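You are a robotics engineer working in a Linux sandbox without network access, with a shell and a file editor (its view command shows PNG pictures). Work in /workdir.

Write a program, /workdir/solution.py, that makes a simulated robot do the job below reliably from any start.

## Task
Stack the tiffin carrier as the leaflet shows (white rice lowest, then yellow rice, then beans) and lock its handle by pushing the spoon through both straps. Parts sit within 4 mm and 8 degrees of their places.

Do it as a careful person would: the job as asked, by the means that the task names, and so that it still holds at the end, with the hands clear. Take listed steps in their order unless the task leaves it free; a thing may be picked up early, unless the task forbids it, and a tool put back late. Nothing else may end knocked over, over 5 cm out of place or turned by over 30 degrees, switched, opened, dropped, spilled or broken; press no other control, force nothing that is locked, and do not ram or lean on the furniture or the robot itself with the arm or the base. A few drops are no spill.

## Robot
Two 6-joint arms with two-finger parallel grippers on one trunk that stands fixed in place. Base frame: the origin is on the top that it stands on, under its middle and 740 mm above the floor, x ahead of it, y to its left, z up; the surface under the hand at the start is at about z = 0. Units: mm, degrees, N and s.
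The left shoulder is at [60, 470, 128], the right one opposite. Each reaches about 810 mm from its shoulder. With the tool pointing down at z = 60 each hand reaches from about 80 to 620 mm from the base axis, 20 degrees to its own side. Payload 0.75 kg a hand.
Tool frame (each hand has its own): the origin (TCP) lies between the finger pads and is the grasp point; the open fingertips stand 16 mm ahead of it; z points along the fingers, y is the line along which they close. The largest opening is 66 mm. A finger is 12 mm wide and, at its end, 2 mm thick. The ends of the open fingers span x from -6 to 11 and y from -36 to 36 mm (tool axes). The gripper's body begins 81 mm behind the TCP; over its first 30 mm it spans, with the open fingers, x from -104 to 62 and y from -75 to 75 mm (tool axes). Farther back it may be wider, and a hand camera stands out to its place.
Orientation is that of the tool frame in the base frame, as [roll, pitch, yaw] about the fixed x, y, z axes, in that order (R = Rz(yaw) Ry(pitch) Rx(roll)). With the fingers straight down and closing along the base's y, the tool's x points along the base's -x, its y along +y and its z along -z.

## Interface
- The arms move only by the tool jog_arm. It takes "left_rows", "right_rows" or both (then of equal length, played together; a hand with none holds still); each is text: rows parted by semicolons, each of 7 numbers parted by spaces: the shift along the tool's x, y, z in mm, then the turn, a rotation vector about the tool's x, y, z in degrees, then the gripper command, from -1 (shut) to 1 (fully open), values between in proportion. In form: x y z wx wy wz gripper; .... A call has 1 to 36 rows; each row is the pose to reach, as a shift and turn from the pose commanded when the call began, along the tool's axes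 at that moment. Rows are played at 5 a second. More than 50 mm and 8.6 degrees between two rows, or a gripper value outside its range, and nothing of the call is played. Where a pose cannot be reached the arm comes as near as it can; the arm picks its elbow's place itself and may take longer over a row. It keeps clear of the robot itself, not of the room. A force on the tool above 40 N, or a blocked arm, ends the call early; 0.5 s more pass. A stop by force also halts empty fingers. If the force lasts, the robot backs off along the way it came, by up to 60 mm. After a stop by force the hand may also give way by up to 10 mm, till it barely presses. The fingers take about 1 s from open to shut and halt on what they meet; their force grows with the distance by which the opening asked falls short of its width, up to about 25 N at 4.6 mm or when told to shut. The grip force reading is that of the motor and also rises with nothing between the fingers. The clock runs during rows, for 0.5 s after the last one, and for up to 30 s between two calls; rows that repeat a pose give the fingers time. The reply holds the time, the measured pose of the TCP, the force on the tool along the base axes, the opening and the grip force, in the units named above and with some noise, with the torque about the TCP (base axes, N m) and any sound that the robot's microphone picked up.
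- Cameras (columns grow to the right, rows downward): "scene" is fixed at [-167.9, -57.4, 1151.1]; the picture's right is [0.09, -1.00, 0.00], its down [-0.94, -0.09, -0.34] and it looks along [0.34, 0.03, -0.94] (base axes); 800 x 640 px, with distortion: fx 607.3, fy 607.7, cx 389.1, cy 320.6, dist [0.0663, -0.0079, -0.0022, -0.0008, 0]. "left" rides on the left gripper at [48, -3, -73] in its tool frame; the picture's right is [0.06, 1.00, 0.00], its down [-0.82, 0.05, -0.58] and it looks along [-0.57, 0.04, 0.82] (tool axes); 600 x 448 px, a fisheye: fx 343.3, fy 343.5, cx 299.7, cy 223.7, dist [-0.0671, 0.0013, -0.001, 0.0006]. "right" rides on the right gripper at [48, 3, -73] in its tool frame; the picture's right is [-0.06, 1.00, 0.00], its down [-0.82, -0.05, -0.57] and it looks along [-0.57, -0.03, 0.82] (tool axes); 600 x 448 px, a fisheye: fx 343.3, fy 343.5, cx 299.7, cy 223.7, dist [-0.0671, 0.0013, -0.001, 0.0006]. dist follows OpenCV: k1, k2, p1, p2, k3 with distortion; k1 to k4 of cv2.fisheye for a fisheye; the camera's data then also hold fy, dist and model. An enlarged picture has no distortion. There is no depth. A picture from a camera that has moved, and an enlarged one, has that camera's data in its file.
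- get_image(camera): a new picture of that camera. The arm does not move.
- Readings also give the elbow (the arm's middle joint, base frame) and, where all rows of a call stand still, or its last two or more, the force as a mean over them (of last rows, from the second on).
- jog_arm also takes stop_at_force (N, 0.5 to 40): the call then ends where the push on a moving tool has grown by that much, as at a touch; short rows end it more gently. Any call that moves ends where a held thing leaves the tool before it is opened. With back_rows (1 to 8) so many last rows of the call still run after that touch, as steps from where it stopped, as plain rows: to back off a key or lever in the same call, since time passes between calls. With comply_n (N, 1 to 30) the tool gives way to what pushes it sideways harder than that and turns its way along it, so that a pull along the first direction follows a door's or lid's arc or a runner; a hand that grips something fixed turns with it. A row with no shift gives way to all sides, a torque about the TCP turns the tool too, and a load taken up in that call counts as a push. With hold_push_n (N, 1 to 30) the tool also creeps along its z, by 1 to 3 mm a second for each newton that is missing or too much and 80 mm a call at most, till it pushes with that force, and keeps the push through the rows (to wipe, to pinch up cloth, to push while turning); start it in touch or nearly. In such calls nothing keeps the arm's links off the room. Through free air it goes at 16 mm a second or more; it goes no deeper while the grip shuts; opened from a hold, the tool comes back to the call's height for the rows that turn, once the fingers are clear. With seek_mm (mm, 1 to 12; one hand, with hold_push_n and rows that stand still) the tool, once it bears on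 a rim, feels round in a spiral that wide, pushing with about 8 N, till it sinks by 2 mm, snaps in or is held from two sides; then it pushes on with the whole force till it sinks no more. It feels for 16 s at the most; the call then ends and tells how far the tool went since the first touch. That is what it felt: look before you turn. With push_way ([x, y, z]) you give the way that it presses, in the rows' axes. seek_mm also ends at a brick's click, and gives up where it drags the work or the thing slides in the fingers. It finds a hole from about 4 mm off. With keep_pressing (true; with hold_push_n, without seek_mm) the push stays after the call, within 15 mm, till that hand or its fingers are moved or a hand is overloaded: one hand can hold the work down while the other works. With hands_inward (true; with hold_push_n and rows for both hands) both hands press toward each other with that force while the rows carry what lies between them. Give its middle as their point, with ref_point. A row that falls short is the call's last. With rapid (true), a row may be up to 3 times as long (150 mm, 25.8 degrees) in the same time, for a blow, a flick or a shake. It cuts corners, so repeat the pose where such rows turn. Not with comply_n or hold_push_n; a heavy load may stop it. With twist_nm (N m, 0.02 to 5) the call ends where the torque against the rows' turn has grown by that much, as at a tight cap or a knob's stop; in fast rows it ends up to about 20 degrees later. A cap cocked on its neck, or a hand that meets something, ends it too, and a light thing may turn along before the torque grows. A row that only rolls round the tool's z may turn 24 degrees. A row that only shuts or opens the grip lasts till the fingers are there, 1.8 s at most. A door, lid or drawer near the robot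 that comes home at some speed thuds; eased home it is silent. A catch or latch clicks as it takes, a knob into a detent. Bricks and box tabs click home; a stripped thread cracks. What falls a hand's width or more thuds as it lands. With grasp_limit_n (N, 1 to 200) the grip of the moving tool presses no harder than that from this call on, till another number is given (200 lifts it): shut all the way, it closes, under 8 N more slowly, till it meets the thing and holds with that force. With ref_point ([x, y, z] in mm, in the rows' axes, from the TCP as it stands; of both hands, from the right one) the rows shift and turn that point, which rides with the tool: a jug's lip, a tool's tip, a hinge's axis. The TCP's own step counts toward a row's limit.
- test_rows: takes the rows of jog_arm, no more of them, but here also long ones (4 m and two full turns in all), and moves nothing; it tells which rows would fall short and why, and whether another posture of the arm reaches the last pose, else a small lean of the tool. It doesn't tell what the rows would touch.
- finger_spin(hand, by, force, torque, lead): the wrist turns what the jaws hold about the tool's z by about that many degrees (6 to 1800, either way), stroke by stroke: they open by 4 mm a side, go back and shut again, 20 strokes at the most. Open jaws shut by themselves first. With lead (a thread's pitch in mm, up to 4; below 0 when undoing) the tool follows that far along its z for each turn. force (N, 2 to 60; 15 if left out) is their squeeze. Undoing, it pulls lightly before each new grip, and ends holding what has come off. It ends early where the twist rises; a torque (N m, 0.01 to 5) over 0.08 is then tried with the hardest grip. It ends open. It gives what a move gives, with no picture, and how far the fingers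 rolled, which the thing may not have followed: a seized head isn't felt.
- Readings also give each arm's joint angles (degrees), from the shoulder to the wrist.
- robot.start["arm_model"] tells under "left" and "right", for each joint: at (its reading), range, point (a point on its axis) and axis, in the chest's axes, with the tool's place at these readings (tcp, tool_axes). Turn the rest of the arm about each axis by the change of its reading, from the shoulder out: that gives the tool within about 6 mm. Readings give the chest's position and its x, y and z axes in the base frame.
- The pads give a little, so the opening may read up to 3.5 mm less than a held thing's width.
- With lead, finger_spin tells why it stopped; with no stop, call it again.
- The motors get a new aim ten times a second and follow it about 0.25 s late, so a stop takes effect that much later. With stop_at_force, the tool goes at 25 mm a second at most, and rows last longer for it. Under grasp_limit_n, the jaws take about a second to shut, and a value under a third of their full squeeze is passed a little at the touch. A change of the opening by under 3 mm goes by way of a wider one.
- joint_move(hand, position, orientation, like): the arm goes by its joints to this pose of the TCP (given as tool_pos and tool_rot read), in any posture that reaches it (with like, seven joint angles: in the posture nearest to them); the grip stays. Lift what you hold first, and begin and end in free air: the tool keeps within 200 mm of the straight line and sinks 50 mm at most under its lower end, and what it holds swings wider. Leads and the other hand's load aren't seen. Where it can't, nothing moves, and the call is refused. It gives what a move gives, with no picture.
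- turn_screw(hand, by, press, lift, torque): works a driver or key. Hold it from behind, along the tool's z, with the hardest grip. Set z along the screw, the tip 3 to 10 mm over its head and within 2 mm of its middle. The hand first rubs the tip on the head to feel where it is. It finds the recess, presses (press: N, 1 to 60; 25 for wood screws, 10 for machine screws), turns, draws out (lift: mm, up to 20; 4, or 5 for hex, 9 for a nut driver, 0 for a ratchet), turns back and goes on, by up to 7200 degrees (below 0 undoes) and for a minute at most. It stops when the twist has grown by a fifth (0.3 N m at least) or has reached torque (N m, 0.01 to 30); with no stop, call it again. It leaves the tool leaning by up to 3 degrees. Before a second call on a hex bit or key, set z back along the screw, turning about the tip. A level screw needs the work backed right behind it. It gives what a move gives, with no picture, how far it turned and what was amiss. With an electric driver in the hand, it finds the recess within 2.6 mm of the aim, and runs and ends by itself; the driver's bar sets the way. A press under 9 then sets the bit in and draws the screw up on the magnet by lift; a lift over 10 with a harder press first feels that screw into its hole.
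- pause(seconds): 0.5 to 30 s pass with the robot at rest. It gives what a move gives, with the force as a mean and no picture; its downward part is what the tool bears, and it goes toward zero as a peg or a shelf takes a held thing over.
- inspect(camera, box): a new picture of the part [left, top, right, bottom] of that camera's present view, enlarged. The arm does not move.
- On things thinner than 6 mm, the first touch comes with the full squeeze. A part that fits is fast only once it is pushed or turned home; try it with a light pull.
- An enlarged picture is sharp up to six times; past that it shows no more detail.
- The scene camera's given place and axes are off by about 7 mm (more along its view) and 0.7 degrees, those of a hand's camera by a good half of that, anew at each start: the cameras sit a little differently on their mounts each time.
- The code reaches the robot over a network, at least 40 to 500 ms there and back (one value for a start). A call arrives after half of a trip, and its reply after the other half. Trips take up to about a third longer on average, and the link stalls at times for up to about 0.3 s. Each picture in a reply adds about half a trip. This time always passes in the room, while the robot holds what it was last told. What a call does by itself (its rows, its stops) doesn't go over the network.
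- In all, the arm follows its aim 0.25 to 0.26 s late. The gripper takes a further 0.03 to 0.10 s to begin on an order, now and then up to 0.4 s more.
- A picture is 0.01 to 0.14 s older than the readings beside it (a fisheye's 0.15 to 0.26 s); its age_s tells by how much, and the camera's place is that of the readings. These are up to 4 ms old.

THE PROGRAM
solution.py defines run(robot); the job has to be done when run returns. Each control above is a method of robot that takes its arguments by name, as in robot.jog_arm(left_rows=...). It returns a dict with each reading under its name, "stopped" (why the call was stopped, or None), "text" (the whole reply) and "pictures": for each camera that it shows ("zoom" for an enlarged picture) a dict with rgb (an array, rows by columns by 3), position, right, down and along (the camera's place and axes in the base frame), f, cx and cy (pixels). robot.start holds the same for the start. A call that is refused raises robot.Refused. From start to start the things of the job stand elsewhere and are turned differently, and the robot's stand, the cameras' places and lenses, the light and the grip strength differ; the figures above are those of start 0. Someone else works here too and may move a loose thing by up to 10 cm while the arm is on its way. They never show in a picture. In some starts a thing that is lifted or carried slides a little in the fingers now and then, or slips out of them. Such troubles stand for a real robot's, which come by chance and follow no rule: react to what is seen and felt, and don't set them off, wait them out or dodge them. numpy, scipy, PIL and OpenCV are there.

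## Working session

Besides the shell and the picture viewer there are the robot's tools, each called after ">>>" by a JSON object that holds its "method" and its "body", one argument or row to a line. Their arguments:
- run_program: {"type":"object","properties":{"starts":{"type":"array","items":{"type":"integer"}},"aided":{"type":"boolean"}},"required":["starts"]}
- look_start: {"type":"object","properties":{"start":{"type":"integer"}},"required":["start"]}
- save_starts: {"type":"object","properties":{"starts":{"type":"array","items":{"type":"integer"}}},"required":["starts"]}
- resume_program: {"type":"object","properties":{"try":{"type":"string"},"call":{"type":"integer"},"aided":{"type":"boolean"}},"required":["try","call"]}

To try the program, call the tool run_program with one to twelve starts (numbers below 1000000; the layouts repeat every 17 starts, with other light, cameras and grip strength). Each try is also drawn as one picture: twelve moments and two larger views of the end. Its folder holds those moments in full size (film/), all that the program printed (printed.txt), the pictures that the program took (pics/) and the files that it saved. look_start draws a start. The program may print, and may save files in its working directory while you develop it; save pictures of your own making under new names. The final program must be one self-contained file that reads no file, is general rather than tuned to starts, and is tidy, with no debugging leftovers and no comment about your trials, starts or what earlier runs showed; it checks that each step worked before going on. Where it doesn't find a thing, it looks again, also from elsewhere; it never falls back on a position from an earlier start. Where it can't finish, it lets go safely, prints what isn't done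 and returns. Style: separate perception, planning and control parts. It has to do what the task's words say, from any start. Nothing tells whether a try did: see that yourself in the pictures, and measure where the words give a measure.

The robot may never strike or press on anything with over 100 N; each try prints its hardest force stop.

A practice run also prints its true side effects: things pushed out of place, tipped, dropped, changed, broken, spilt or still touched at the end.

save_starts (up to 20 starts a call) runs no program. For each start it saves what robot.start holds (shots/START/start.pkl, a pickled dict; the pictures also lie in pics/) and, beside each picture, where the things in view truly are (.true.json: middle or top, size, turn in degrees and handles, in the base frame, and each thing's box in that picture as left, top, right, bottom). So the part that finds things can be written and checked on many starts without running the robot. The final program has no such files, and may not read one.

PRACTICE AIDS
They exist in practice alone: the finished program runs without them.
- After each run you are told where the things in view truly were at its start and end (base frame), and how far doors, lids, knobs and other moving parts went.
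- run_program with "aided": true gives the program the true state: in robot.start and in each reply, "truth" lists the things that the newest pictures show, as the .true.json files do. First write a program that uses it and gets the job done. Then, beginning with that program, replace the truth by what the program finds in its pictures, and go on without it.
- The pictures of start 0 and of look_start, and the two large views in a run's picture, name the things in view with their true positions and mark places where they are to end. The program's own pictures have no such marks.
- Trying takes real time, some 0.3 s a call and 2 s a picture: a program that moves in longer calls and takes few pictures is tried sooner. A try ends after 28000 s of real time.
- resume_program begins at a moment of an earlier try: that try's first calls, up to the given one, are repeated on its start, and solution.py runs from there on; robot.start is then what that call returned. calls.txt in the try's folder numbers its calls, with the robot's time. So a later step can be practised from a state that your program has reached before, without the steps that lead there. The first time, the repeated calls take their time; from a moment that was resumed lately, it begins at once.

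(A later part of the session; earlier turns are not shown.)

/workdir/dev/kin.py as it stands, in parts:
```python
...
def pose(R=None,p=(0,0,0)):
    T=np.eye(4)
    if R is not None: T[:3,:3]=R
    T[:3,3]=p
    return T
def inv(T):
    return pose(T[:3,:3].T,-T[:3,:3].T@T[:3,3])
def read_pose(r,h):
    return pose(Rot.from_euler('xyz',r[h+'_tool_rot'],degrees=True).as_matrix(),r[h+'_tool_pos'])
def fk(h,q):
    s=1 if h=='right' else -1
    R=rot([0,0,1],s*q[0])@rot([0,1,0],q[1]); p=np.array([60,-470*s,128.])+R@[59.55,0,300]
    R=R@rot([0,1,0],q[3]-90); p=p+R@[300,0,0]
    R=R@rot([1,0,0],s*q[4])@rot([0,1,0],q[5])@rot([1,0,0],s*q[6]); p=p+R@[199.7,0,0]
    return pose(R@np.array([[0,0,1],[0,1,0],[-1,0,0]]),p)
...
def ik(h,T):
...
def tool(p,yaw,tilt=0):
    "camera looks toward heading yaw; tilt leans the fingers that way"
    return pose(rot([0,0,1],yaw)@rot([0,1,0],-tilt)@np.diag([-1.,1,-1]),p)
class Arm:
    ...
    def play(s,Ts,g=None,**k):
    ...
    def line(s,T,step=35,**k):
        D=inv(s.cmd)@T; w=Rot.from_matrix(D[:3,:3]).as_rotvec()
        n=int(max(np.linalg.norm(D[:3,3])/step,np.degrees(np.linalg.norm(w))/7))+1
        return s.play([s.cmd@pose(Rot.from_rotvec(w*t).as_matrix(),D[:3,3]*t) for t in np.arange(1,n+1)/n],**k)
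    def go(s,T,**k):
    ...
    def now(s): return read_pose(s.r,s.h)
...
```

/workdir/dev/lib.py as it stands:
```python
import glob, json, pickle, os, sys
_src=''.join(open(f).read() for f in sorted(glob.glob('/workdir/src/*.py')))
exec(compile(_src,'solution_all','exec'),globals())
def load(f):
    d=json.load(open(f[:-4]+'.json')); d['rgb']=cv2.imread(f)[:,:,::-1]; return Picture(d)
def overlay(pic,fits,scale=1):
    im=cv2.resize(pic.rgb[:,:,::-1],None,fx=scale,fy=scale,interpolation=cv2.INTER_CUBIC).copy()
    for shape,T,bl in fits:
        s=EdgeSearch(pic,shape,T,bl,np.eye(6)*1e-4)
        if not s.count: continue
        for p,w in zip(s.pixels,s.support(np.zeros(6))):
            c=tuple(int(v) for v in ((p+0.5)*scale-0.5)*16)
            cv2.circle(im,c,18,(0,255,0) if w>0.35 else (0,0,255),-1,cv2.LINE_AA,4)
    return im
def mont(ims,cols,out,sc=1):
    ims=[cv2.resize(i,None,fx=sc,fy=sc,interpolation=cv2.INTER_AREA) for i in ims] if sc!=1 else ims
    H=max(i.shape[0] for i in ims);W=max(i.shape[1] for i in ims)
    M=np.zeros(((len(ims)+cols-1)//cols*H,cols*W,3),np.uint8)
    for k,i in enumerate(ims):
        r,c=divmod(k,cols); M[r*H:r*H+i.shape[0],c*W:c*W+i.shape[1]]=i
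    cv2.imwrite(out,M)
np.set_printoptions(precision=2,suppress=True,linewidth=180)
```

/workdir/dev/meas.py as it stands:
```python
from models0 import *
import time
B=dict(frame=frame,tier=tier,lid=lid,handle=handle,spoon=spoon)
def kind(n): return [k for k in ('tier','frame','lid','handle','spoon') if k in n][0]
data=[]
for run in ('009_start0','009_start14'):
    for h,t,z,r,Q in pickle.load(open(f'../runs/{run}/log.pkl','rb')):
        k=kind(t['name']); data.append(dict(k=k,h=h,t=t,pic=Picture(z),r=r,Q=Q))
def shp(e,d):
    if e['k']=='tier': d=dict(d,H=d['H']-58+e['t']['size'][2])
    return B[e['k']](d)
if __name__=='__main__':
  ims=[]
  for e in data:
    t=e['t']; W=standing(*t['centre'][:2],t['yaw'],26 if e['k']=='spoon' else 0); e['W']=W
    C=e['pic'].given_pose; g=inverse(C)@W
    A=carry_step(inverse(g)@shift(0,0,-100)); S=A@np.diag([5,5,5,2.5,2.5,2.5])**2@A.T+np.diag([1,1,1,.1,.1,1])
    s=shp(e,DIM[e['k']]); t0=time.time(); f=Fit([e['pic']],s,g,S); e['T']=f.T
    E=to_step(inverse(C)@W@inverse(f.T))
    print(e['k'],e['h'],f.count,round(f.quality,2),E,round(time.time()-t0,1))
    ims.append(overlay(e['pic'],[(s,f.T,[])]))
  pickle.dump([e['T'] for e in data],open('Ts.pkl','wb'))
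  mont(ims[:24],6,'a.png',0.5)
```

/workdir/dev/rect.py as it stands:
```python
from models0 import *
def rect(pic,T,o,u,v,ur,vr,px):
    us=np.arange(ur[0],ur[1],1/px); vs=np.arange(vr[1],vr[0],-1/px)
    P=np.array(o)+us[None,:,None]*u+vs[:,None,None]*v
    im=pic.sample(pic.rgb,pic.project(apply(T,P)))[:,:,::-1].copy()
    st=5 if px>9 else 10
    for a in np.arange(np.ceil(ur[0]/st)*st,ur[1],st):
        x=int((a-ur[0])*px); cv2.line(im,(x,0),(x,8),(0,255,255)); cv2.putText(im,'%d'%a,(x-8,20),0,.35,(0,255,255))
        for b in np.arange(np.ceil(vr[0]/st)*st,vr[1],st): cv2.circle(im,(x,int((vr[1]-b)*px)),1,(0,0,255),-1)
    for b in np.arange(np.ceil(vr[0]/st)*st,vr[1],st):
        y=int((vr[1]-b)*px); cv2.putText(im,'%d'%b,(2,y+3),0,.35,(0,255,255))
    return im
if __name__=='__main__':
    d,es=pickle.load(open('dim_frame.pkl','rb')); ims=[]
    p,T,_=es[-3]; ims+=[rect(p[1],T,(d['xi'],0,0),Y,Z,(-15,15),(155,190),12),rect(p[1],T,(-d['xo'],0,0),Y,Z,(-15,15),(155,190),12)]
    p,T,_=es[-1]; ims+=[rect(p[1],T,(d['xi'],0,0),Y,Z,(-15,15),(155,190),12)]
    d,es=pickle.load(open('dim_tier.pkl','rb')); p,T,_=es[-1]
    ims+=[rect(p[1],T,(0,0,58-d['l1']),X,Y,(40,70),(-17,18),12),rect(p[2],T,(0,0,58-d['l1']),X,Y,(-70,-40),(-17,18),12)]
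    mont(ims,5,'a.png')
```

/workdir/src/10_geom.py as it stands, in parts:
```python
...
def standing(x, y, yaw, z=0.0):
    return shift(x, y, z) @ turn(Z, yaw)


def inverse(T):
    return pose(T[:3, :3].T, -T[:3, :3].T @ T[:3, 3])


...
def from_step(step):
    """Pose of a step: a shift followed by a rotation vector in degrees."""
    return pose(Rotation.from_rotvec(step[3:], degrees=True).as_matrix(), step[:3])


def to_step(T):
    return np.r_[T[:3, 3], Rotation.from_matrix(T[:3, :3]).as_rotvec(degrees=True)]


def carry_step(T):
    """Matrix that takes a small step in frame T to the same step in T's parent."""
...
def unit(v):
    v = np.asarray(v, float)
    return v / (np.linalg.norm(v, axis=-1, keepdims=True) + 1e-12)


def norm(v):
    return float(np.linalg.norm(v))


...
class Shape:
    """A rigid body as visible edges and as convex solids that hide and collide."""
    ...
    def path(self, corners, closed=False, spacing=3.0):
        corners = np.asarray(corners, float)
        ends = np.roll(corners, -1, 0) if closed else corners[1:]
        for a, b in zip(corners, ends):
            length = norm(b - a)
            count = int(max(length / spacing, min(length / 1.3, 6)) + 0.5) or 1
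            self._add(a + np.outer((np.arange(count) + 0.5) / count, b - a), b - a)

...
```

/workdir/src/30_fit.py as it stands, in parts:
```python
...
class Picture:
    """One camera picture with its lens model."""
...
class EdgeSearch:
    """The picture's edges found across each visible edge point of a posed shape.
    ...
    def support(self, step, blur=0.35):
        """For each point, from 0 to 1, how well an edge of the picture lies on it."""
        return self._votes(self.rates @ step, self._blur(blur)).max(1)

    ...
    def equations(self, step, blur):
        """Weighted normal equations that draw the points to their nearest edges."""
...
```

>>> {"method": "run_program", "body": {
  "starts": [1,4,5,6],
  "aided": true
}}

```text
start 1: the program ran to its end; ended at 18 s after 16 calls; force stops 0; side effects: none; picture: runs/010_start1/film.png
truly, at the start (base frame, mm): tiffin carrier frame middle [419.0, 81.0, 92.0], turned 178.0 degrees; deep tiffin tier middle [245.0, 15.0, 29.0], turned -180.0 degrees; medium tiffin tier middle [380.0, 474.0, 25.0], turned 61.0 degrees; shallow tiffin tier middle [115.0, 199.0, 21.0], turned -57.0 degrees; tiffin lid middle [322.0, -211.0, 12.0], turned -52.0 degrees; carrier handle middle [516.0, 306.0, 29.0], turned -31.0 degrees; locking spoon middle [159.0, -272.0, 23.0], turned -70.0 degrees; spoon block middle [161.0, -278.0, 12.0], turned -70.0 degrees; leaflet middle [625.0, -238.0, 133.0], turned -97.0 degrees
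truly, at the end (base frame, mm): tiffin carrier frame middle [419.0, 81.0, 92.0], turned 178.0 degrees; deep tiffin tier middle [245.0, 15.0, 29.0], turned -180.0 degrees; medium tiffin tier middle [380.0, 474.0, 25.0], turned 61.0 degrees; shallow tiffin tier middle [115.0, 199.0, 21.0], turned -57.0 degrees; tiffin lid middle [322.0, -211.0, 12.0], turned -52.0 degrees; carrier handle middle [516.0, 306.0, 29.0], turned -31.0 degrees; locking spoon middle [159.0, -272.0, 23.0], turned -70.0 degrees; spoon block middle [161.0, -278.0, 12.0], turned -70.0 degrees; leaflet middle [625.0, -238.0, 133.0], turned -97.0 degrees

start 4: the program ran to its end; ended at 19 s after 16 calls; force stops 0; side effects: none; picture: runs/010_start4/film.png
truly, at the start (base frame, mm): tiffin carrier frame middle [359.0, 40.0, 92.0], turned 166.0 degrees; deep tiffin tier middle [200.0, -96.0, 29.0], turned -98.0 degrees; medium tiffin tier middle [468.0, 377.0, 25.0], turned 64.0 degrees; shallow tiffin tier middle [279.0, 286.0, 21.0], turned 131.0 degrees; tiffin lid middle [374.0, -184.0, 12.0], turned -178.0 degrees; carrier handle middle [484.0, 159.0, 29.0], turned 95.0 degrees; locking spoon middle [264.0, -348.0, 23.0], turned -77.0 degrees; spoon block middle [265.0, -355.0, 12.0], turned -77.0 degrees; leaflet middle [658.0, -228.0, 133.0], turned -91.0 degrees
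truly, at the end (base frame, mm): tiffin carrier frame middle [359.0, 40.0, 92.0], turned 166.0 degrees; deep tiffin tier middle [200.0, -96.0, 29.0], turned -98.0 degrees; medium tiffin tier middle [468.0, 377.0, 25.0], turned 64.0 degrees; shallow tiffin tier middle [279.0, 286.0, 21.0], turned 131.0 degrees; tiffin lid middle [374.0, -184.0, 12.0], turned -178.0 degrees; carrier handle middle [484.0, 159.0, 29.0], turned 95.0 degrees; locking spoon middle [264.0, -348.0, 23.0], turned -77.0 degrees; spoon block middle [265.0, -355.0, 12.0], turned -77.0 degrees

start 5: the program ran to its end; ended at 19 s after 16 calls; force stops 0; side effects: none; picture: runs/010_start5/film.png
truly, at the start (base frame, mm): tiffin carrier frame middle [252.0, 69.0, 92.0], turned -59.0 degrees; deep tiffin tier middle [206.0, -128.0, 29.0], turned 95.0 degrees; medium tiffin tier middle [379.0, 419.0, 25.0], turned -61.0 degrees; shallow tiffin tier middle [74.0, 232.0, 21.0], turned 60.0 degrees; tiffin lid middle [358.0, -119.0, 12.0], turned 59.0 degrees; carrier handle middle [365.0, 248.0, 29.0], turned 14.0 degrees; locking spoon middle [287.0, -357.0, 23.0], turned -109.0 degrees; leaflet middle [579.0, -233.0, 133.0], turned -92.0 degrees; spoon block middle [284.0, -364.0, 12.0], turned -109.0 degrees
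truly, at the end (base frame, mm): tiffin carrier frame middle [252.0, 69.0, 92.0], turned -59.0 degrees; deep tiffin tier middle [206.0, -128.0, 29.0], turned 95.0 degrees; medium tiffin tier middle [379.0, 419.0, 25.0], turned -61.0 degrees; shallow tiffin tier middle [74.0, 232.0, 21.0], turned 60.0 degrees; tiffin lid middle [358.0, -119.0, 12.0], turned 59.0 degrees; carrier handle middle [365.0, 248.0, 29.0], turned 14.0 degrees; locking spoon middle [287.0, -357.0, 23.0], turned -109.0 degrees; spoon block middle [284.0, -364.0, 12.0], turned -109.0 degrees; leaflet middle [579.0, -233.0, 133.0], turned -92.0 degrees

start 6: the program ran to its end; ended at 23 s after 16 calls; force stops 0; side effects: none; picture: runs/010_start6/film.png
truly, at the start (base frame, mm): tiffin carrier frame middle [407.0, 138.0, 92.0], turned 169.0 degrees; deep tiffin tier middle [207.0, -183.0, 29.0], turned -92.0 degrees; medium tiffin tier middle [275.0, 377.0, 25.0], turned -149.0 degrees; shallow tiffin tier middle [231.0, -21.0, 21.0], turned -53.0 degrees; tiffin lid middle [434.0, -372.0, 12.0], turned 156.0 degrees; carrier handle middle [269.0, 169.0, 29.0], turned 94.0 degrees; locking spoon middle [231.0, -397.0, 23.0], turned -114.0 degrees; spoon block middle [228.0, -403.0, 12.0], turned -114.0 degrees; leaflet middle [657.0, -263.0, 133.0], turned -90.0 degrees
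truly, at the end (base frame, mm): tiffin carrier frame middle [407.0, 138.0, 92.0], turned 169.0 degrees; deep tiffin tier middle [207.0, -183.0, 29.0], turned -92.0 degrees; medium tiffin tier middle [275.0, 377.0, 25.0], turned -149.0 degrees; shallow tiffin tier middle [231.0, -21.0, 21.0], turned -53.0 degrees; tiffin lid middle [434.0, -372.0, 12.0], turned 156.0 degrees; carrier handle middle [269.0, 169.0, 29.0], turned 94.0 degrees; locking spoon middle [231.0, -397.0, 23.0], turned -114.0 degrees; spoon block middle [228.0, -403.0, 12.0], turned -114.0 degrees; leaflet middle [657.0, -263.0, 133.0], turned -90.0 degrees
```

```bash
cd /workdir/dev; cat > err.py <<'EOF'
from meas import *
from kin import fk, ik, read_pose
Ts=pickle.load(open('Ts.pkl','rb'))
MO={'left':from_step(np.array([47.6,-3,-73.2,-28.1,-26.42,83.62])),'right':from_step(np.array([47.6,3,-73.0,-26.88,-28.55,90.2]))}
for i,(e,T) in enumerate(zip(data,Ts)):
    if e['k'] in('lid','spoon'): continue
    t=e['t']; W=standing(*t['centre'][:2],t['yaw']); h=e['h']; M=MO[h]; R=e['pic'].given_pose@inverse(M)
    true=W@inverse(T)@inverse(M); q=ik(h,R)
    print(i,h[0],e['k'][:4],q[[0,1,3,4,5,6]].round(0),(ik(h,true)-q)[[0,1,3,4,5,6]].round(1),(true[:3,3]-R[:3,3]).round(1))
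L=pickle.load(open('../runs/010_start4/log.pkl','rb'))
mont([l[1]['rgb'][:,:,::-1] for l in L[:3]],3,'a.png')
print({k:v for k,v in L[0][1].items() if k!='rgb'},L[0][2])
EOF
python3 err.py
```

```text
0 l hand [29.  9. 98. -0. 65. -0.] [-1.4  0.1 -0.   2.7  0.   0.3] [ 1.2  1.8 -0.5]
1 l hand [ 57.   8. 117. -51.  57. 108.] [-2.1  0.3 -0.1  1.3  0.6  1. ] [ 5.4 13.3 -3.4]
2 l hand [ 11.   7. 109.  29.  58. -83.] [-0.6  0.6 -0.5  3.   0.6  1. ] [ 3.  -4.1  2.5]
3 l hand [  10.   -7.  141.   77.   29. -106.] [-1.9 -0.6  0.6  4.   1.7 -1.5] [3.1 5.2 6.8]
4 l tier [ 54.   5. 100.  -1.  78.   0.] [-1.   0.8 -0.2  1.7  0.3  0.6] [ 0.8  0.4 -4.2]
5 l tier [ 89.  -4. 129. -50.  62. 112.] [-2.6 -0.1  0.3  1.4  0.3  0.1] [10.1 11.  -3.3]
6 l tier [  16.   -9.  139.   59.   56. -116.] [-0.2  0.9 -0.9  2.8  0.8  1. ] [ 6.1 -6.6  6.6]
7 l tier [ 73.  34.  65. -31.  71.  74.] [-1.7  0.9 -1.4  2.2  1.7  0.5] [ 9.1  7.3 -5.3]
8 l tier [ 41.  20.  90.  34.  48. -63.] [-0.4  0.8 -1.2  1.4  0.8  2.5] [ 3.  -3.4  2. ]
16 r tier [42.  1. 96.  0. 86. -0.] [ 0.1 -0.6 -0.2  1.   1.4  1.7] [-6.1  0.1  4.7]
17 r tier [ 75. -25. 140. -48.  54.  90.] [ 0.   0.1 -0.6  1.2  1.6  0.9] [-0.8 -3.1  0.6]
18 r tier [ 19. -30. 140.  35.  46. -61.] [-0.9 -1.  -0.   0.8  2.5  1.5] [-6.3 -1.4  3.5]
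19 r fram [ 68. -18.  98.  -0.  78.  -0.] [ 0.4 -0.3 -0.6  0.7  2.3  2.4] [-7.  -4.7  2.8]
20 r fram [105. -21. 117. -41.  71.  76.] [ 0.2 -0.5  0.1  1.   1.4  0.4] [-0.9 -6.4 -0.5]
21 r fram [ 32. -33. 130.  44.  60. -71.] [-1.7 -1.1 -0.1  0.8  3.2  1.3] [-5.9 -6.3  5.1]
22 r fram [ 95. -44. 142. -42.  45.  57.] [ 1.2 -0.7  0.1  0.6  2.5  1.9] [-1.9 -6.6 -2.6]
23 l hand [43. 22. 80.  0. 71. -0.] [-1.  -1.1  1.4  1.3 -0.4  2.5] [-0.5  6.3  2. ]
24 l hand [ 66.  12.  99. -51.  58. 102.] [-1.  -0.2  0.4  1.2  0.6  2.6] [ 3.   9.3 -3.3]
25 l hand [ 28.  18.  92.  28.  61. -77.] [-1.   1.1 -1.7  1.4  1.9  2.5] [4.6 0.8 1.8]
26 l hand [  28.    4.  128.   76.   26. -100.] [-0.7  0.3 -0.5  1.4  0.3  2.9] [5.7 1.2 2.2]
27 l tier [ 23. -32. 135.   1.  79.  -1.] [-2.1  0.2  0.2  1.7  0.3  1. ] [-1.3  1.1 -1.5]
28 l tier [100. -28. 150. -34.  85. 137.] [-1.6 -1.   0.9  1.3  0.4  1.6] [ 0.1 10.3 -2.6]
29 l tier [ -66.  -29.  155.   35.   90. -141.] [ 0.8  1.3 -0.4  2.6 -0.4  2.8] [9.2 0.7 3.2]
30 l tier [ 73. -22. 121.  -0.  83.  -0.] [-1.7 -0.   0.3  1.5  0.7  0.8] [ 0.5  4.1 -1.1]
31 l tier [126. -29. 140. -33.  79. 111.] [-1.6 -1.7  1.2  1.6  0.4  1. ] [ 6.5  9.6 -3.3]
32 l tier [   9.  -44.  151.   38.   78. -104.] [-0.9  1.9 -0.5  1.8  0.3  1. ] [ 4.3 -3.8  2.6]
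40 r tier [ 75.   2. 101.  -0.  80.   0.] [-0.3  0.5  0.1 -1.4  0.5 -5. ] [ 5.5 -3.8 -3.6]
41 r tier [109. -21. 143. -53.  50.  96.] [-1.   0.3  0.4 -0.5  1.4 -5.7] [10.  -5.3 -2.2]
42 r tier [ 53. -28. 144.  38.  41. -67.] [-0.3  0.9 -0.4 -0.6 -0.1 -4.9] [ 3.7  0.1 -2.5]
43 r fram [69.  9. 73. -0. 76. -0.] [-0.8  0.9 -0.7 -0.3  1.2 -6.9] [ 7.1 -2.6 -4. ]
44 r fram [ 93.   2.  98. -39.  59.  68.] [-0.8 -0.4  1.1 -0.3  0.5 -6.6] [ 7.9 -7.4 -3.4]
45 r fram [ 49.  -8. 114.  43.  43. -65.] [-0.4  1.2 -1.3 -0.7  1.  -5.4] [ 4.8  1.5 -2. ]
46 r fram [ 82. -14. 126. -46.  25.  57.] [-1.8  0.1  0.   1.8  0.2 -9.2] [10.8 -4.8 -2.9]
{'position': array([201.3, 396.3, 314.1]), 'right': array([-0.06,  1.  , -0.01]), 'down': array([0.81, 0.05, 0.58]), 'along': array([ 0.58,  0.03, -0.82]), 'f': 572.9, 'cx': 299.1, 'cy': 308.8, 'age_s': 0.179} {'stopped': None, 'text': '1.67 times; it has an f, cx and cy of its own', '1.67 times; it has an f, cx and cy of its own': ''}
```

View /workdir/dev/a.png

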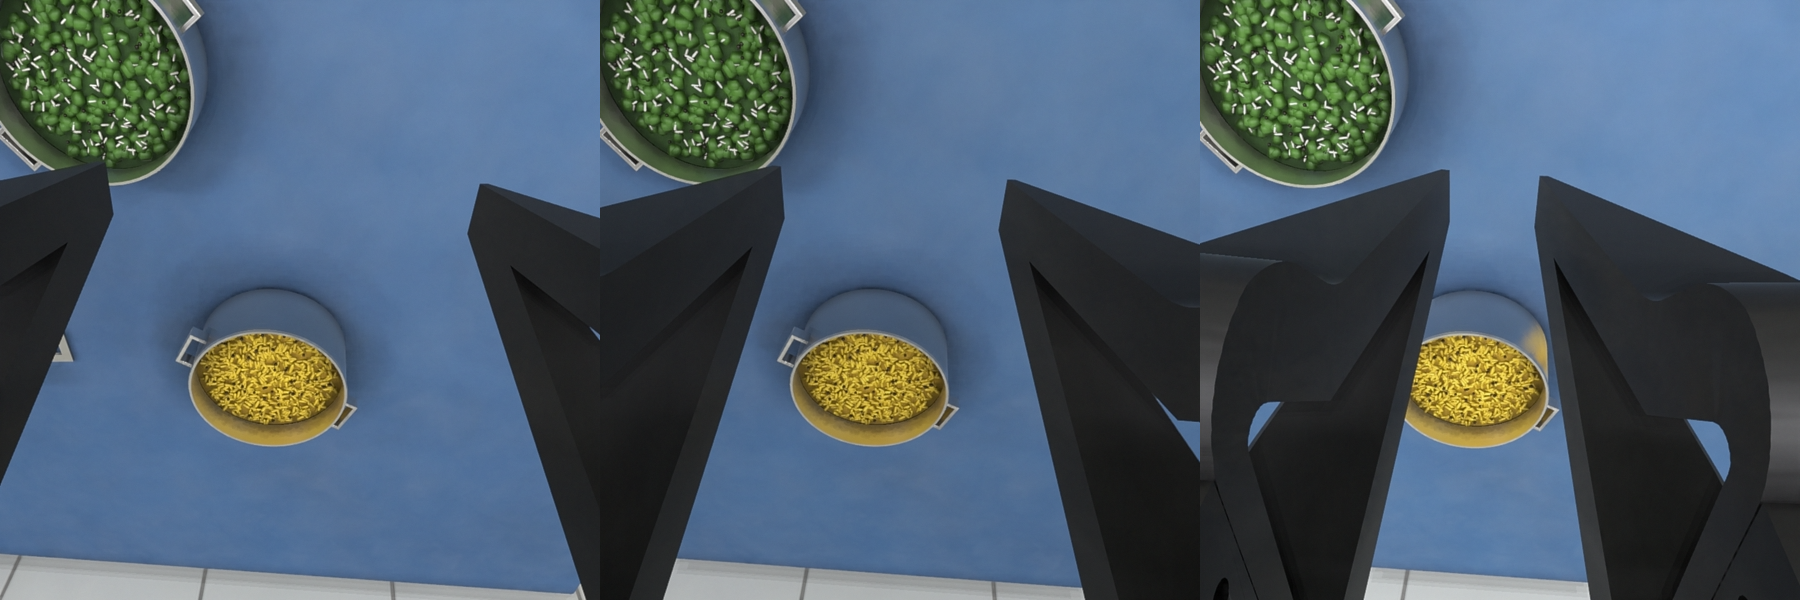

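```bash
cd /workdir/dev; cat > fing.py <<'EOF'
from lib import *
from kin import read_pose
from scipy.spatial import cKDTree
MO={'left':from_step(np.array([47.6,-3,-73.2,-28.1,-26.42,83.62])),'right':from_step(np.array([47.6,3,-73.0,-26.88,-28.55,90.2]))}
def fingers(d,w):
    s=Shape()
    for k in (1,-1):
        P=lambda x,y,z:np.array([x,k*(w/2+d['y0']+y),z])
        s.path([P(d['xc'],d['yi'],-24),P(d['xa'],0,16),P(d['xb'],0,16),P(d['xb'],d['tt'],16),P(d['xe'],d['yo'],-14)],spacing=1.5)
    return s
d=dict(xa=-6,xb=5,tt=2,xc=-14,yi=3,xe=16,yo=14,y0=0)
es=[]
for st in (1,4,5,6):
    L=pickle.load(open(f'../runs/010_start{st}/log.pkl','rb'))
    for j,h in enumerate(HANDS): es.append(dict(h=h,pics=[(Picture(l[1]),w) for l,w in zip(L[3*j:3*j+3],(66,39.6,16.5))],T=inverse(MO[h])))
# corners by hand for one view, to seed the shape
e=es[2]; rays=lambda p,px:unit(np.r_[(np.array(px)-p.centre)/p.focal,1])
def tri(pts):
    A=[];b=[]
    for (p,w),(l,r) in zip(e['pics'],pts):
        for px,k in ((l,-1),(r,1)):
            v=MO['left'][:3,:3]@rays(p,px); N=np.eye(3)-np.outer(v,v); A.append(N@np.diag([1,k,1])); b.append(N@(MO['left'][:3,3]-[0,k*w/2,0]))
    return np.linalg.lstsq(np.vstack(A),np.concatenate(b),rcond=None)[0]
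a=tri([((113,214),(468,233)),((184,218),(399,229)),((249,222),(335,226))]); b=tri([((106,166),(481,184)),((181,167),(408,179)),((249,170),(340,177))]); print(a,b)
names=[n for n in d if n not in('xa',)]
for it,blur in enumerate([3,2.5,2,2,1.5,1.5,1,1,.7,.5,.4,.3,.2,.15,.15,.1,.1]):
    n=len(names); H=np.eye(n)*0.1; b=np.zeros(n); back=[]; q=[]
    for e in es:
        HH=np.zeros((6+n,6+n)); bb=np.zeros(6+n)
        for p,w in e['pics']:
            s=fingers(d,w); P0=s.points; D=[(fingers(dict(d,**{m:d[m]+1e-4}),w).points-P0)/1e-4 for m in names]
            S=EdgeSearch(p,s,e['T'],[],np.eye(6)*1e-6,least=3*blur); q.append(S.support(np.zeros(6),.15).mean())
            idx=cKDTree(P0).query(S.points)[1]; S.rates=np.c_[S.rates,np.array([(dd[idx]*S.rates[:,:3]).sum(1) for dd in D]).T]
            h,g=S.equations(np.zeros(6+n),blur); HH+=h; bb+=g
        A=carry_step(inverse(e['T'])); K=np.linalg.inv(A@np.diag([9,9,9,.2,.2,.2])@A.T); home=to_step(inverse(e['T'])@inverse(MO[e['h']]))
        HH[:6,:6]+=K; bb[:6]+=K@home
        Hi=np.linalg.inv(HH[:6,:6]); H+=HH[6:,6:]-HH[6:,:6]@Hi@HH[:6,6:]; b+=bb[6:]-HH[6:,:6]@Hi@bb[:6]; back.append((Hi,HH[:6,6:],bb[:6]))
    dd=np.linalg.solve(H,b)
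    for m,v in zip(names,dd): d[m]+=v
    for e,(Hi,C,g) in zip(es,back): e['T']=e['T']@from_step(Hi@(g-C@dd))
print(np.round(q,2),{k:round(float(v),2) for k,v in d.items()})
for e in es: T=inverse(e['T']); print(e['h'],T[:3,3]-MO[e['h']][:3,3],to_step(inverse(MO[e['h']])@T)[3:])
# outside views with a grid in the tool frame
from rect import rect
lg=pickle.load(open('../runs/007_start3/log.pkl','rb')); ims=[]
for f,T,u in (('005',lg[0],X),('010',lg[1],Y)):
    p=load(f'../runs/007_start3/pics/{f}_zoom.png'); G=inverse(p.given_pose)@T
    o=np.sign(inverse(G)[1,3])*33*Y if f=='005' else 0*Y
    ims.append(rect(p,G,o,u,-Z,(-130,100),(-40,220),3.4))
mont(ims,2,'a.png')
EOF
python3 fing.py
```

```text
[-1.13  0.19 23.93] [ 8.73  0.2  23.85]
[0.9  0.85 0.85 0.87 0.86 0.88 0.88 0.89 0.28 0.94 0.92 0.9  0.91 0.9  0.85 0.91 0.91 0.89 0.93 0.88 0.24 0.91 0.87 0.24] {'xa': -6.0, 'xb': 4.15, 'tt': 1.51, 'xc': -20.26, 'yi': 4.04, 'xe': 10.35, 'yo': 14.6, 'y0': 0.29}
left [-4.77 -4.1   0.23] [-0.24  0.27 -0.35]
right [ 0.19  0.76 -4.51] [ 0.38 -0.    0.11]
left [-4.26  1.32 -7.5 ] [-0.33  0.02  0.02]
right [-5.01 -0.41 -3.99] [-0.23 -0.31  0.14]
left [-6.15 -1.9   1.95] [-0.18  0.31 -0.24]
right [ 1.28 -0.47 -9.34] [-0.43  0.    0.32]
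left [-4.83 -3.27  4.66] [-0.06 -0.09  0.09]
right [ 2.69  2.49 -8.02] [-0.13 -0.17  0.  ]
```

View /workdir/dev/a.png

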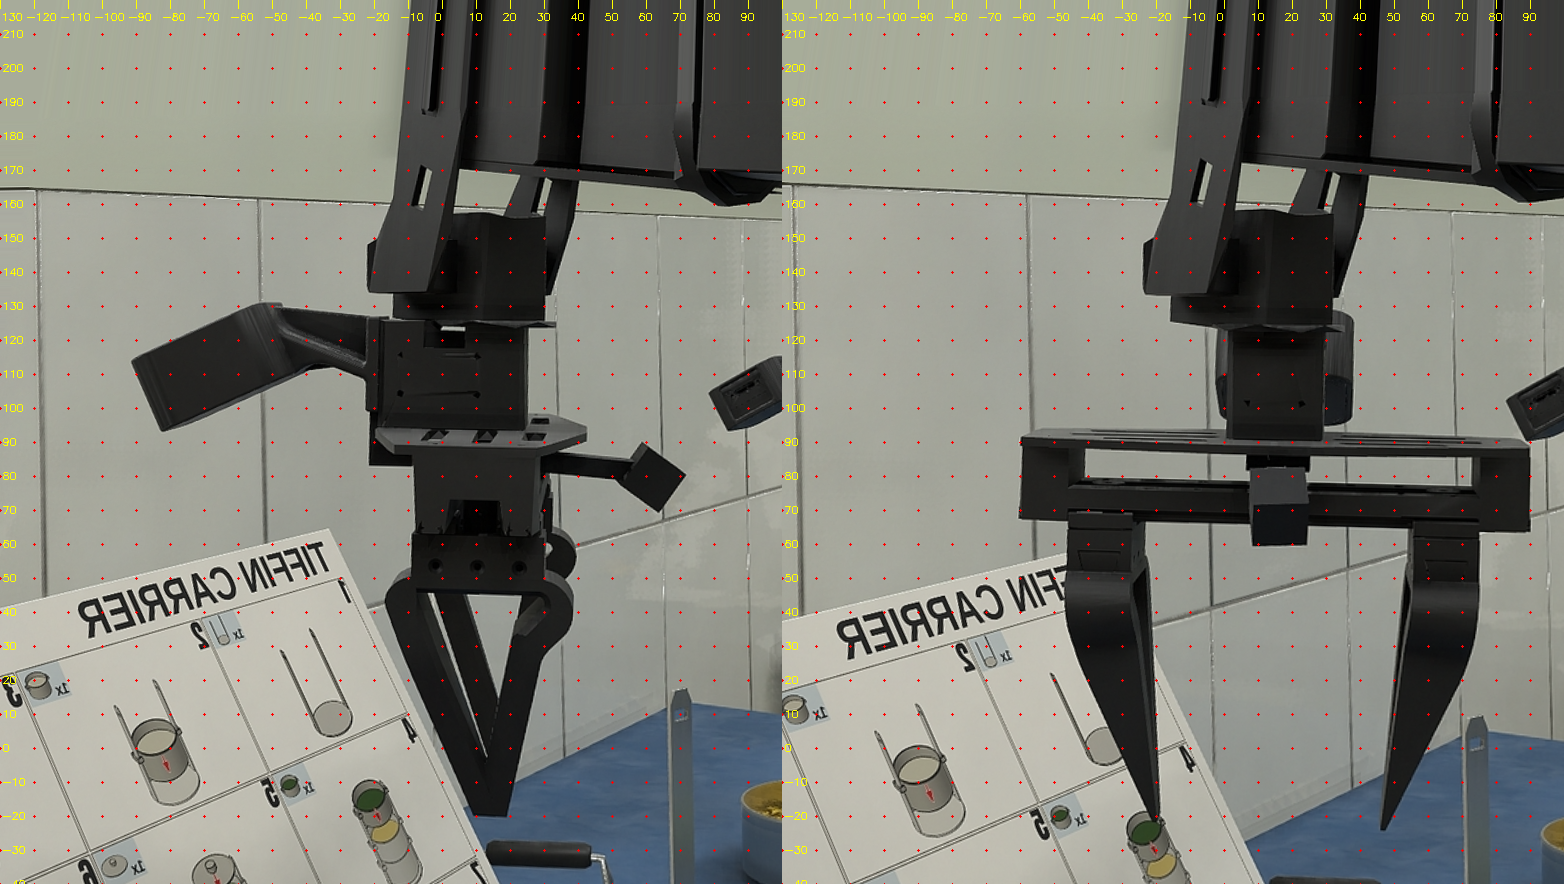

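```bash
cd /workdir/dev; cat > fing2.py <<'EOF'
from lib import *
from kin import read_pose
d={'xa': -6.0, 'xb': 4.15, 'tt': 1.51, 'xc': -20.26, 'yi': 4.04, 'xe': 10.35, 'yo': 14.6, 'y0': 0.29}
def fingers(d,w):
    s=Shape()
    for k in (1,-1):
        P=lambda x,y,z:np.array([x,k*(w/2+d['y0']+y),z])
        s.path([P(d['xc'],d['yi'],-24),P(d['xa'],0,16),P(d['xb'],0,16),P(d['xb'],d['tt'],16),P(d['xe'],d['yo'],-14)],spacing=1.5)
    return s
for h in HANDS:
    out=[];W=[]
    for s in list(range(17))+[17,18,20,34,35,37]:
        st=pickle.load(open(f'../shots/{s}/start.pkl','rb')); p=Picture(st['pictures'][h])
        M=inverse(read_pose(st,h))@p.given_pose; A=carry_step(M)
        f=Fit([p],fingers(d,66),inverse(M),A@np.diag([20,20,20,.15,.15,.15])@A.T)
        out.append([*(inverse(f.T)[:3,3]-M[:3,3]),f.quality,*to_step(M)]); W.append(st[h+'_grip_width'])
    out=np.array(out); print(h,out.mean(0),out.std(0),out[:,3].min(),np.mean(W),np.std(W))
EOF
python3 fing2.py
```

```text
left [ -4.45  -0.5    0.81   0.87  47.78  -2.82 -73.42 -28.07 -26.43  83.65] [3.48 1.97 3.61 0.09 0.37 0.31 0.26 0.09 0.05 0.07] 0.480306011168617 66.03913043478262 0.15248415579782762
right [ -2.56   0.81  -2.95   0.89  47.69   2.91 -72.79 -26.86 -28.52  90.22] [3.24 2.63 4.36 0.03 0.56 0.53 0.3  0.07 0.07 0.07] 0.8163278230846814 66.04347826086956 0.12794729538749716
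```

```bash
cd /workdir; df -h . | tail -1; cat dev/kin.py > solution.py; cat >> solution.py <<'EOF'
import pickle
def run(robot):
    rng=np.random.default_rng(1); log=[]
    a=Arm(robot,'left'); h='left'; u=a.cmd.copy(); u[2,3]=240; a.line(u)
    T0=tool([500,330,240],-20,10); a.go(T0)
    rq=lambda: ik(h,a.now())
    for mode in ('plain','d0.6','d1.0','d1.5','fast1.5','hold0.5'):
        a.line(T0); res=[]
        for k in range(5):
            tg=pose(None,rng.normal(size=3)*2)@T0; qt=ik(h,tg); es=[]
            for it in range(3):
                qc=ik(h,a.cmd)+(qt-rq())
                A=np.array([1,1,0,1,.5,.4,.3])
                if mode=='plain': w=[0,0]
                elif mode[0]=='d': w=float(mode[1:])*np.linspace(1,0,13)*np.tile([1,1,-1,-1],4)[:13]
                elif mode[0]=='f': w=1.5*np.linspace(1,0,11)*np.tile([1,-1],6)[:11]
                else: w=np.r_[0.5*np.tile([1,1,-1,-1],2),0]
                a.play([fk(h,qc+A*x) for x in w])
                es.append(np.linalg.norm(a.now()[:3,3]-tg[:3,3]))
                log.append((mode,k,it,qt,qc,rq()))
            p0=a.now()[:3,3]; a.r=robot.pause(seconds=3); es.append(np.linalg.norm(a.now()[:3,3]-p0))
            res.append(es)
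        print(mode,np.mean(res,0).round(2),np.max(res,0).round(2),(ik(h,a.cmd)-rq()).round(2))
    pickle.dump(log,open('log.pkl','wb'))
EOF
```

```text
/dev/vda        252G  2.4G   79G   3% /
```

>>> {"method": "run_program", "body": {
  "starts": [0,5,8],
  "aided": true
}}

```text
start 0: the program ran to its end; ended at 377 s after 128 calls; force stops 0; side effects: none; picture: runs/011_start0/film.png
truly, at the start (base frame, mm): tiffin carrier frame middle [229.0, -57.0, 92.0], turned -44.0 degrees; deep tiffin tier middle [328.0, -232.0, 29.0], turned -95.0 degrees; medium tiffin tier middle [278.0, 173.0, 25.0], turned 11.0 degrees; shallow tiffin tier middle [408.0, -34.0, 21.0], turned 143.0 degrees; tiffin lid middle [309.0, -496.0, 12.0], turned 117.0 degrees; carrier handle middle [445.0, 255.0, 29.0], turned 108.0 degrees; locking spoon middle [193.0, -303.0, 23.0], turned -116.0 degrees; spoon block middle [190.0, -310.0, 12.0], turned -116.0 degrees; leaflet middle [595.0, -393.0, 133.0], turned -91.0 degrees
truly, at the end (base frame, mm): tiffin carrier frame middle [229.0, -57.0, 92.0], turned -44.0 degrees; deep tiffin tier middle [328.0, -232.0, 29.0], turned -95.0 degrees; medium tiffin tier middle [278.0, 173.0, 25.0], turned 11.0 degrees; shallow tiffin tier middle [408.0, -34.0, 21.0], turned 143.0 degrees; tiffin lid middle [309.0, -496.0, 12.0], turned 117.0 degrees; carrier handle middle [445.0, 255.0, 29.0], turned 108.0 degrees; locking spoon middle [193.0, -303.0, 23.0], turned -116.0 degrees; spoon block middle [190.0, -310.0, 12.0], turned -116.0 degrees; leaflet middle [595.0, -393.0, 133.0], turned -91.0 degrees
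plain [2.76 2.3  1.22 0.58] [4.32 2.77 2.28 0.73] [-0.06 -1.63  0.    0.83  0.53 -0.78  0.21]
d0.6 [1.85 1.73 2.52 0.43] [2.57 3.49 4.09 0.67] [-0.13 -1.12  0.    0.59  0.37 -0.45 -0.15]
d1.0 [2.62 1.91 2.14 0.41] [3.55 3.2  2.42 0.93] [-0.15 -0.76  0.    0.71  0.49 -0.73 -0.28]
d1.5 [2.05 2.13 1.77 0.18] [3.7  3.14 2.66 0.22] [-0.18 -0.74  0.    0.4   0.34 -0.35 -0.1 ]
fast1.5 [2.8  1.85 1.94 0.33] [4.21 3.   2.59 0.45] [-0.18 -0.74  0.    0.15  0.37 -0.4  -0.2 ]
hold0.5 [1.81 2.44 1.63 0.48] [2.88 4.17 2.11 0.62] [ 0.08 -0.96  0.    0.57  0.34 -0.1  -0.13]

start 5: the program ran to its end; ended at 356 s after 128 calls; force stops 0; side effects: none; picture: runs/011_start5/film.png
truly, at the start (base frame, mm): tiffin carrier frame middle [252.0, 69.0, 92.0], turned -59.0 degrees; deep tiffin tier middle [206.0, -128.0, 29.0], turned 95.0 degrees; medium tiffin tier middle [379.0, 419.0, 25.0], turned -61.0 degrees; shallow tiffin tier middle [74.0, 232.0, 21.0], turned 60.0 degrees; tiffin lid middle [358.0, -119.0, 12.0], turned 59.0 degrees; carrier handle middle [365.0, 248.0, 29.0], turned 14.0 degrees; locking spoon middle [287.0, -357.0, 23.0], turned -109.0 degrees; leaflet middle [579.0, -233.0, 133.0], turned -92.0 degrees; spoon block middle [284.0, -364.0, 12.0], turned -109.0 degrees
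truly, at the end (base frame, mm): tiffin carrier frame middle [252.0, 69.0, 92.0], turned -59.0 degrees; deep tiffin tier middle [206.0, -128.0, 29.0], turned 95.0 degrees; medium tiffin tier middle [379.0, 419.0, 25.0], turned -61.0 degrees; shallow tiffin tier middle [74.0, 232.0, 21.0], turned 60.0 degrees; tiffin lid middle [358.0, -119.0, 12.0], turned 59.0 degrees; carrier handle middle [365.0, 248.0, 29.0], turned 14.0 degrees; locking spoon middle [287.0, -357.0, 23.0], turned -109.0 degrees; leaflet middle [579.0, -233.0, 133.0], turned -92.0 degrees; spoon block middle [284.0, -364.0, 12.0], turned -109.0 degrees
plain [2.57 2.51 1.69 0.49] [3.05 5.43 3.42 1.05] [ 0.4  -1.03  0.    0.   -0.84 -0.01  0.56]
d0.6 [2.   1.92 1.84 0.31] [2.8  3.07 2.88 0.42] [ 0.4  -0.45  0.   -0.05 -0.73  0.06  0.34]
d1.0 [2.57 2.79 2.58 0.3 ] [4.06 3.95 3.64 0.36] [ 0.35 -0.45  0.    0.07 -0.89 -0.16  0.11]
d1.5 [2.54 2.   2.25 0.37] [3.52 3.08 4.34 0.41] [ 0.25 -0.51  0.    0.2  -0.7  -0.22  0.1 ]
fast1.5 [2.55 1.9  2.75 0.41] [3.93 2.47 4.48 0.55] [ 0.34 -0.64  0.   -0.04 -0.79 -0.15  0.2 ]
hold0.5 [1.92 1.64 2.33 0.61] [4.97 2.95 3.49 1.32] [ 0.54 -0.47  0.    0.13 -0.73  0.01  0.29]

start 8: the program ran to its end; ended at 354 s after 128 calls; force stops 0; side effects: none; picture: runs/011_start8/film.png
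truly, at the start (base frame, mm): tiffin carrier frame middle [276.0, 141.0, 92.0], turned -77.0 degrees; deep tiffin tier middle [387.0, -53.0, 29.0], turned -152.0 degrees; medium tiffin tier middle [360.0, 470.0, 25.0], turned 172.0 degrees; shallow tiffin tier middle [469.0, 120.0, 21.0], turned 29.0 degrees; tiffin lid middle [312.0, -250.0, 12.0], turned -137.0 degrees; carrier handle middle [253.0, 303.0, 29.0], turned 15.0 degrees; locking spoon middle [142.0, -152.0, 23.0], turned -98.0 degrees; spoon block middle [141.0, -159.0, 12.0], turned -98.0 degrees; leaflet middle [612.0, -202.0, 133.0], turned -90.0 degrees
truly, at the end (base frame, mm): tiffin carrier frame middle [276.0, 141.0, 92.0], turned -77.0 degrees; deep tiffin tier middle [387.0, -53.0, 29.0], turned -152.0 degrees; medium tiffin tier middle [360.0, 470.0, 25.0], turned 172.0 degrees; shallow tiffin tier middle [469.0, 120.0, 21.0], turned 29.0 degrees; tiffin lid middle [312.0, -250.0, 12.0], turned -137.0 degrees; carrier handle middle [253.0, 303.0, 29.0], turned 15.0 degrees; locking spoon middle [142.0, -152.0, 23.0], turned -98.0 degrees; spoon block middle [141.0, -159.0, 12.0], turned -98.0 degrees; leaflet middle [612.0, -202.0, 133.0], turned -90.0 degrees
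plain [2.7  3.33 1.51 0.45] [4.79 5.68 2.35 0.51] [ 0.29 -0.93  0.    0.11 -0.48 -0.    0.14]
d0.6 [2.73 2.28 2.43 0.34] [4.07 5.   3.37 0.55] [ 0.06 -0.47  0.   -0.18 -0.38  0.03  0.1 ]
d1.0 [2.74 2.64 3.35 0.43] [4.06 5.04 4.45 0.83] [ 0.28  0.14  0.   -0.39 -0.55  0.23  0.32]
d1.5 [3.25 1.58 1.87 0.29] [7.67 3.74 2.96 0.37] [ 0.22 -0.28  0.   -0.12 -0.52 -0.12  0.26]
fast1.5 [2.96 4.26 2.07 0.39] [3.61 7.59 4.19 0.64] [ 0.23 -0.21  0.   -0.03 -0.51 -0.18  0.17]
hold0.5 [3.14 3.3  1.96 0.77] [5.35 5.6  3.27 1.48] [ 0.28 -0.09  0.   -0.22 -0.33  0.3   0.19]
```

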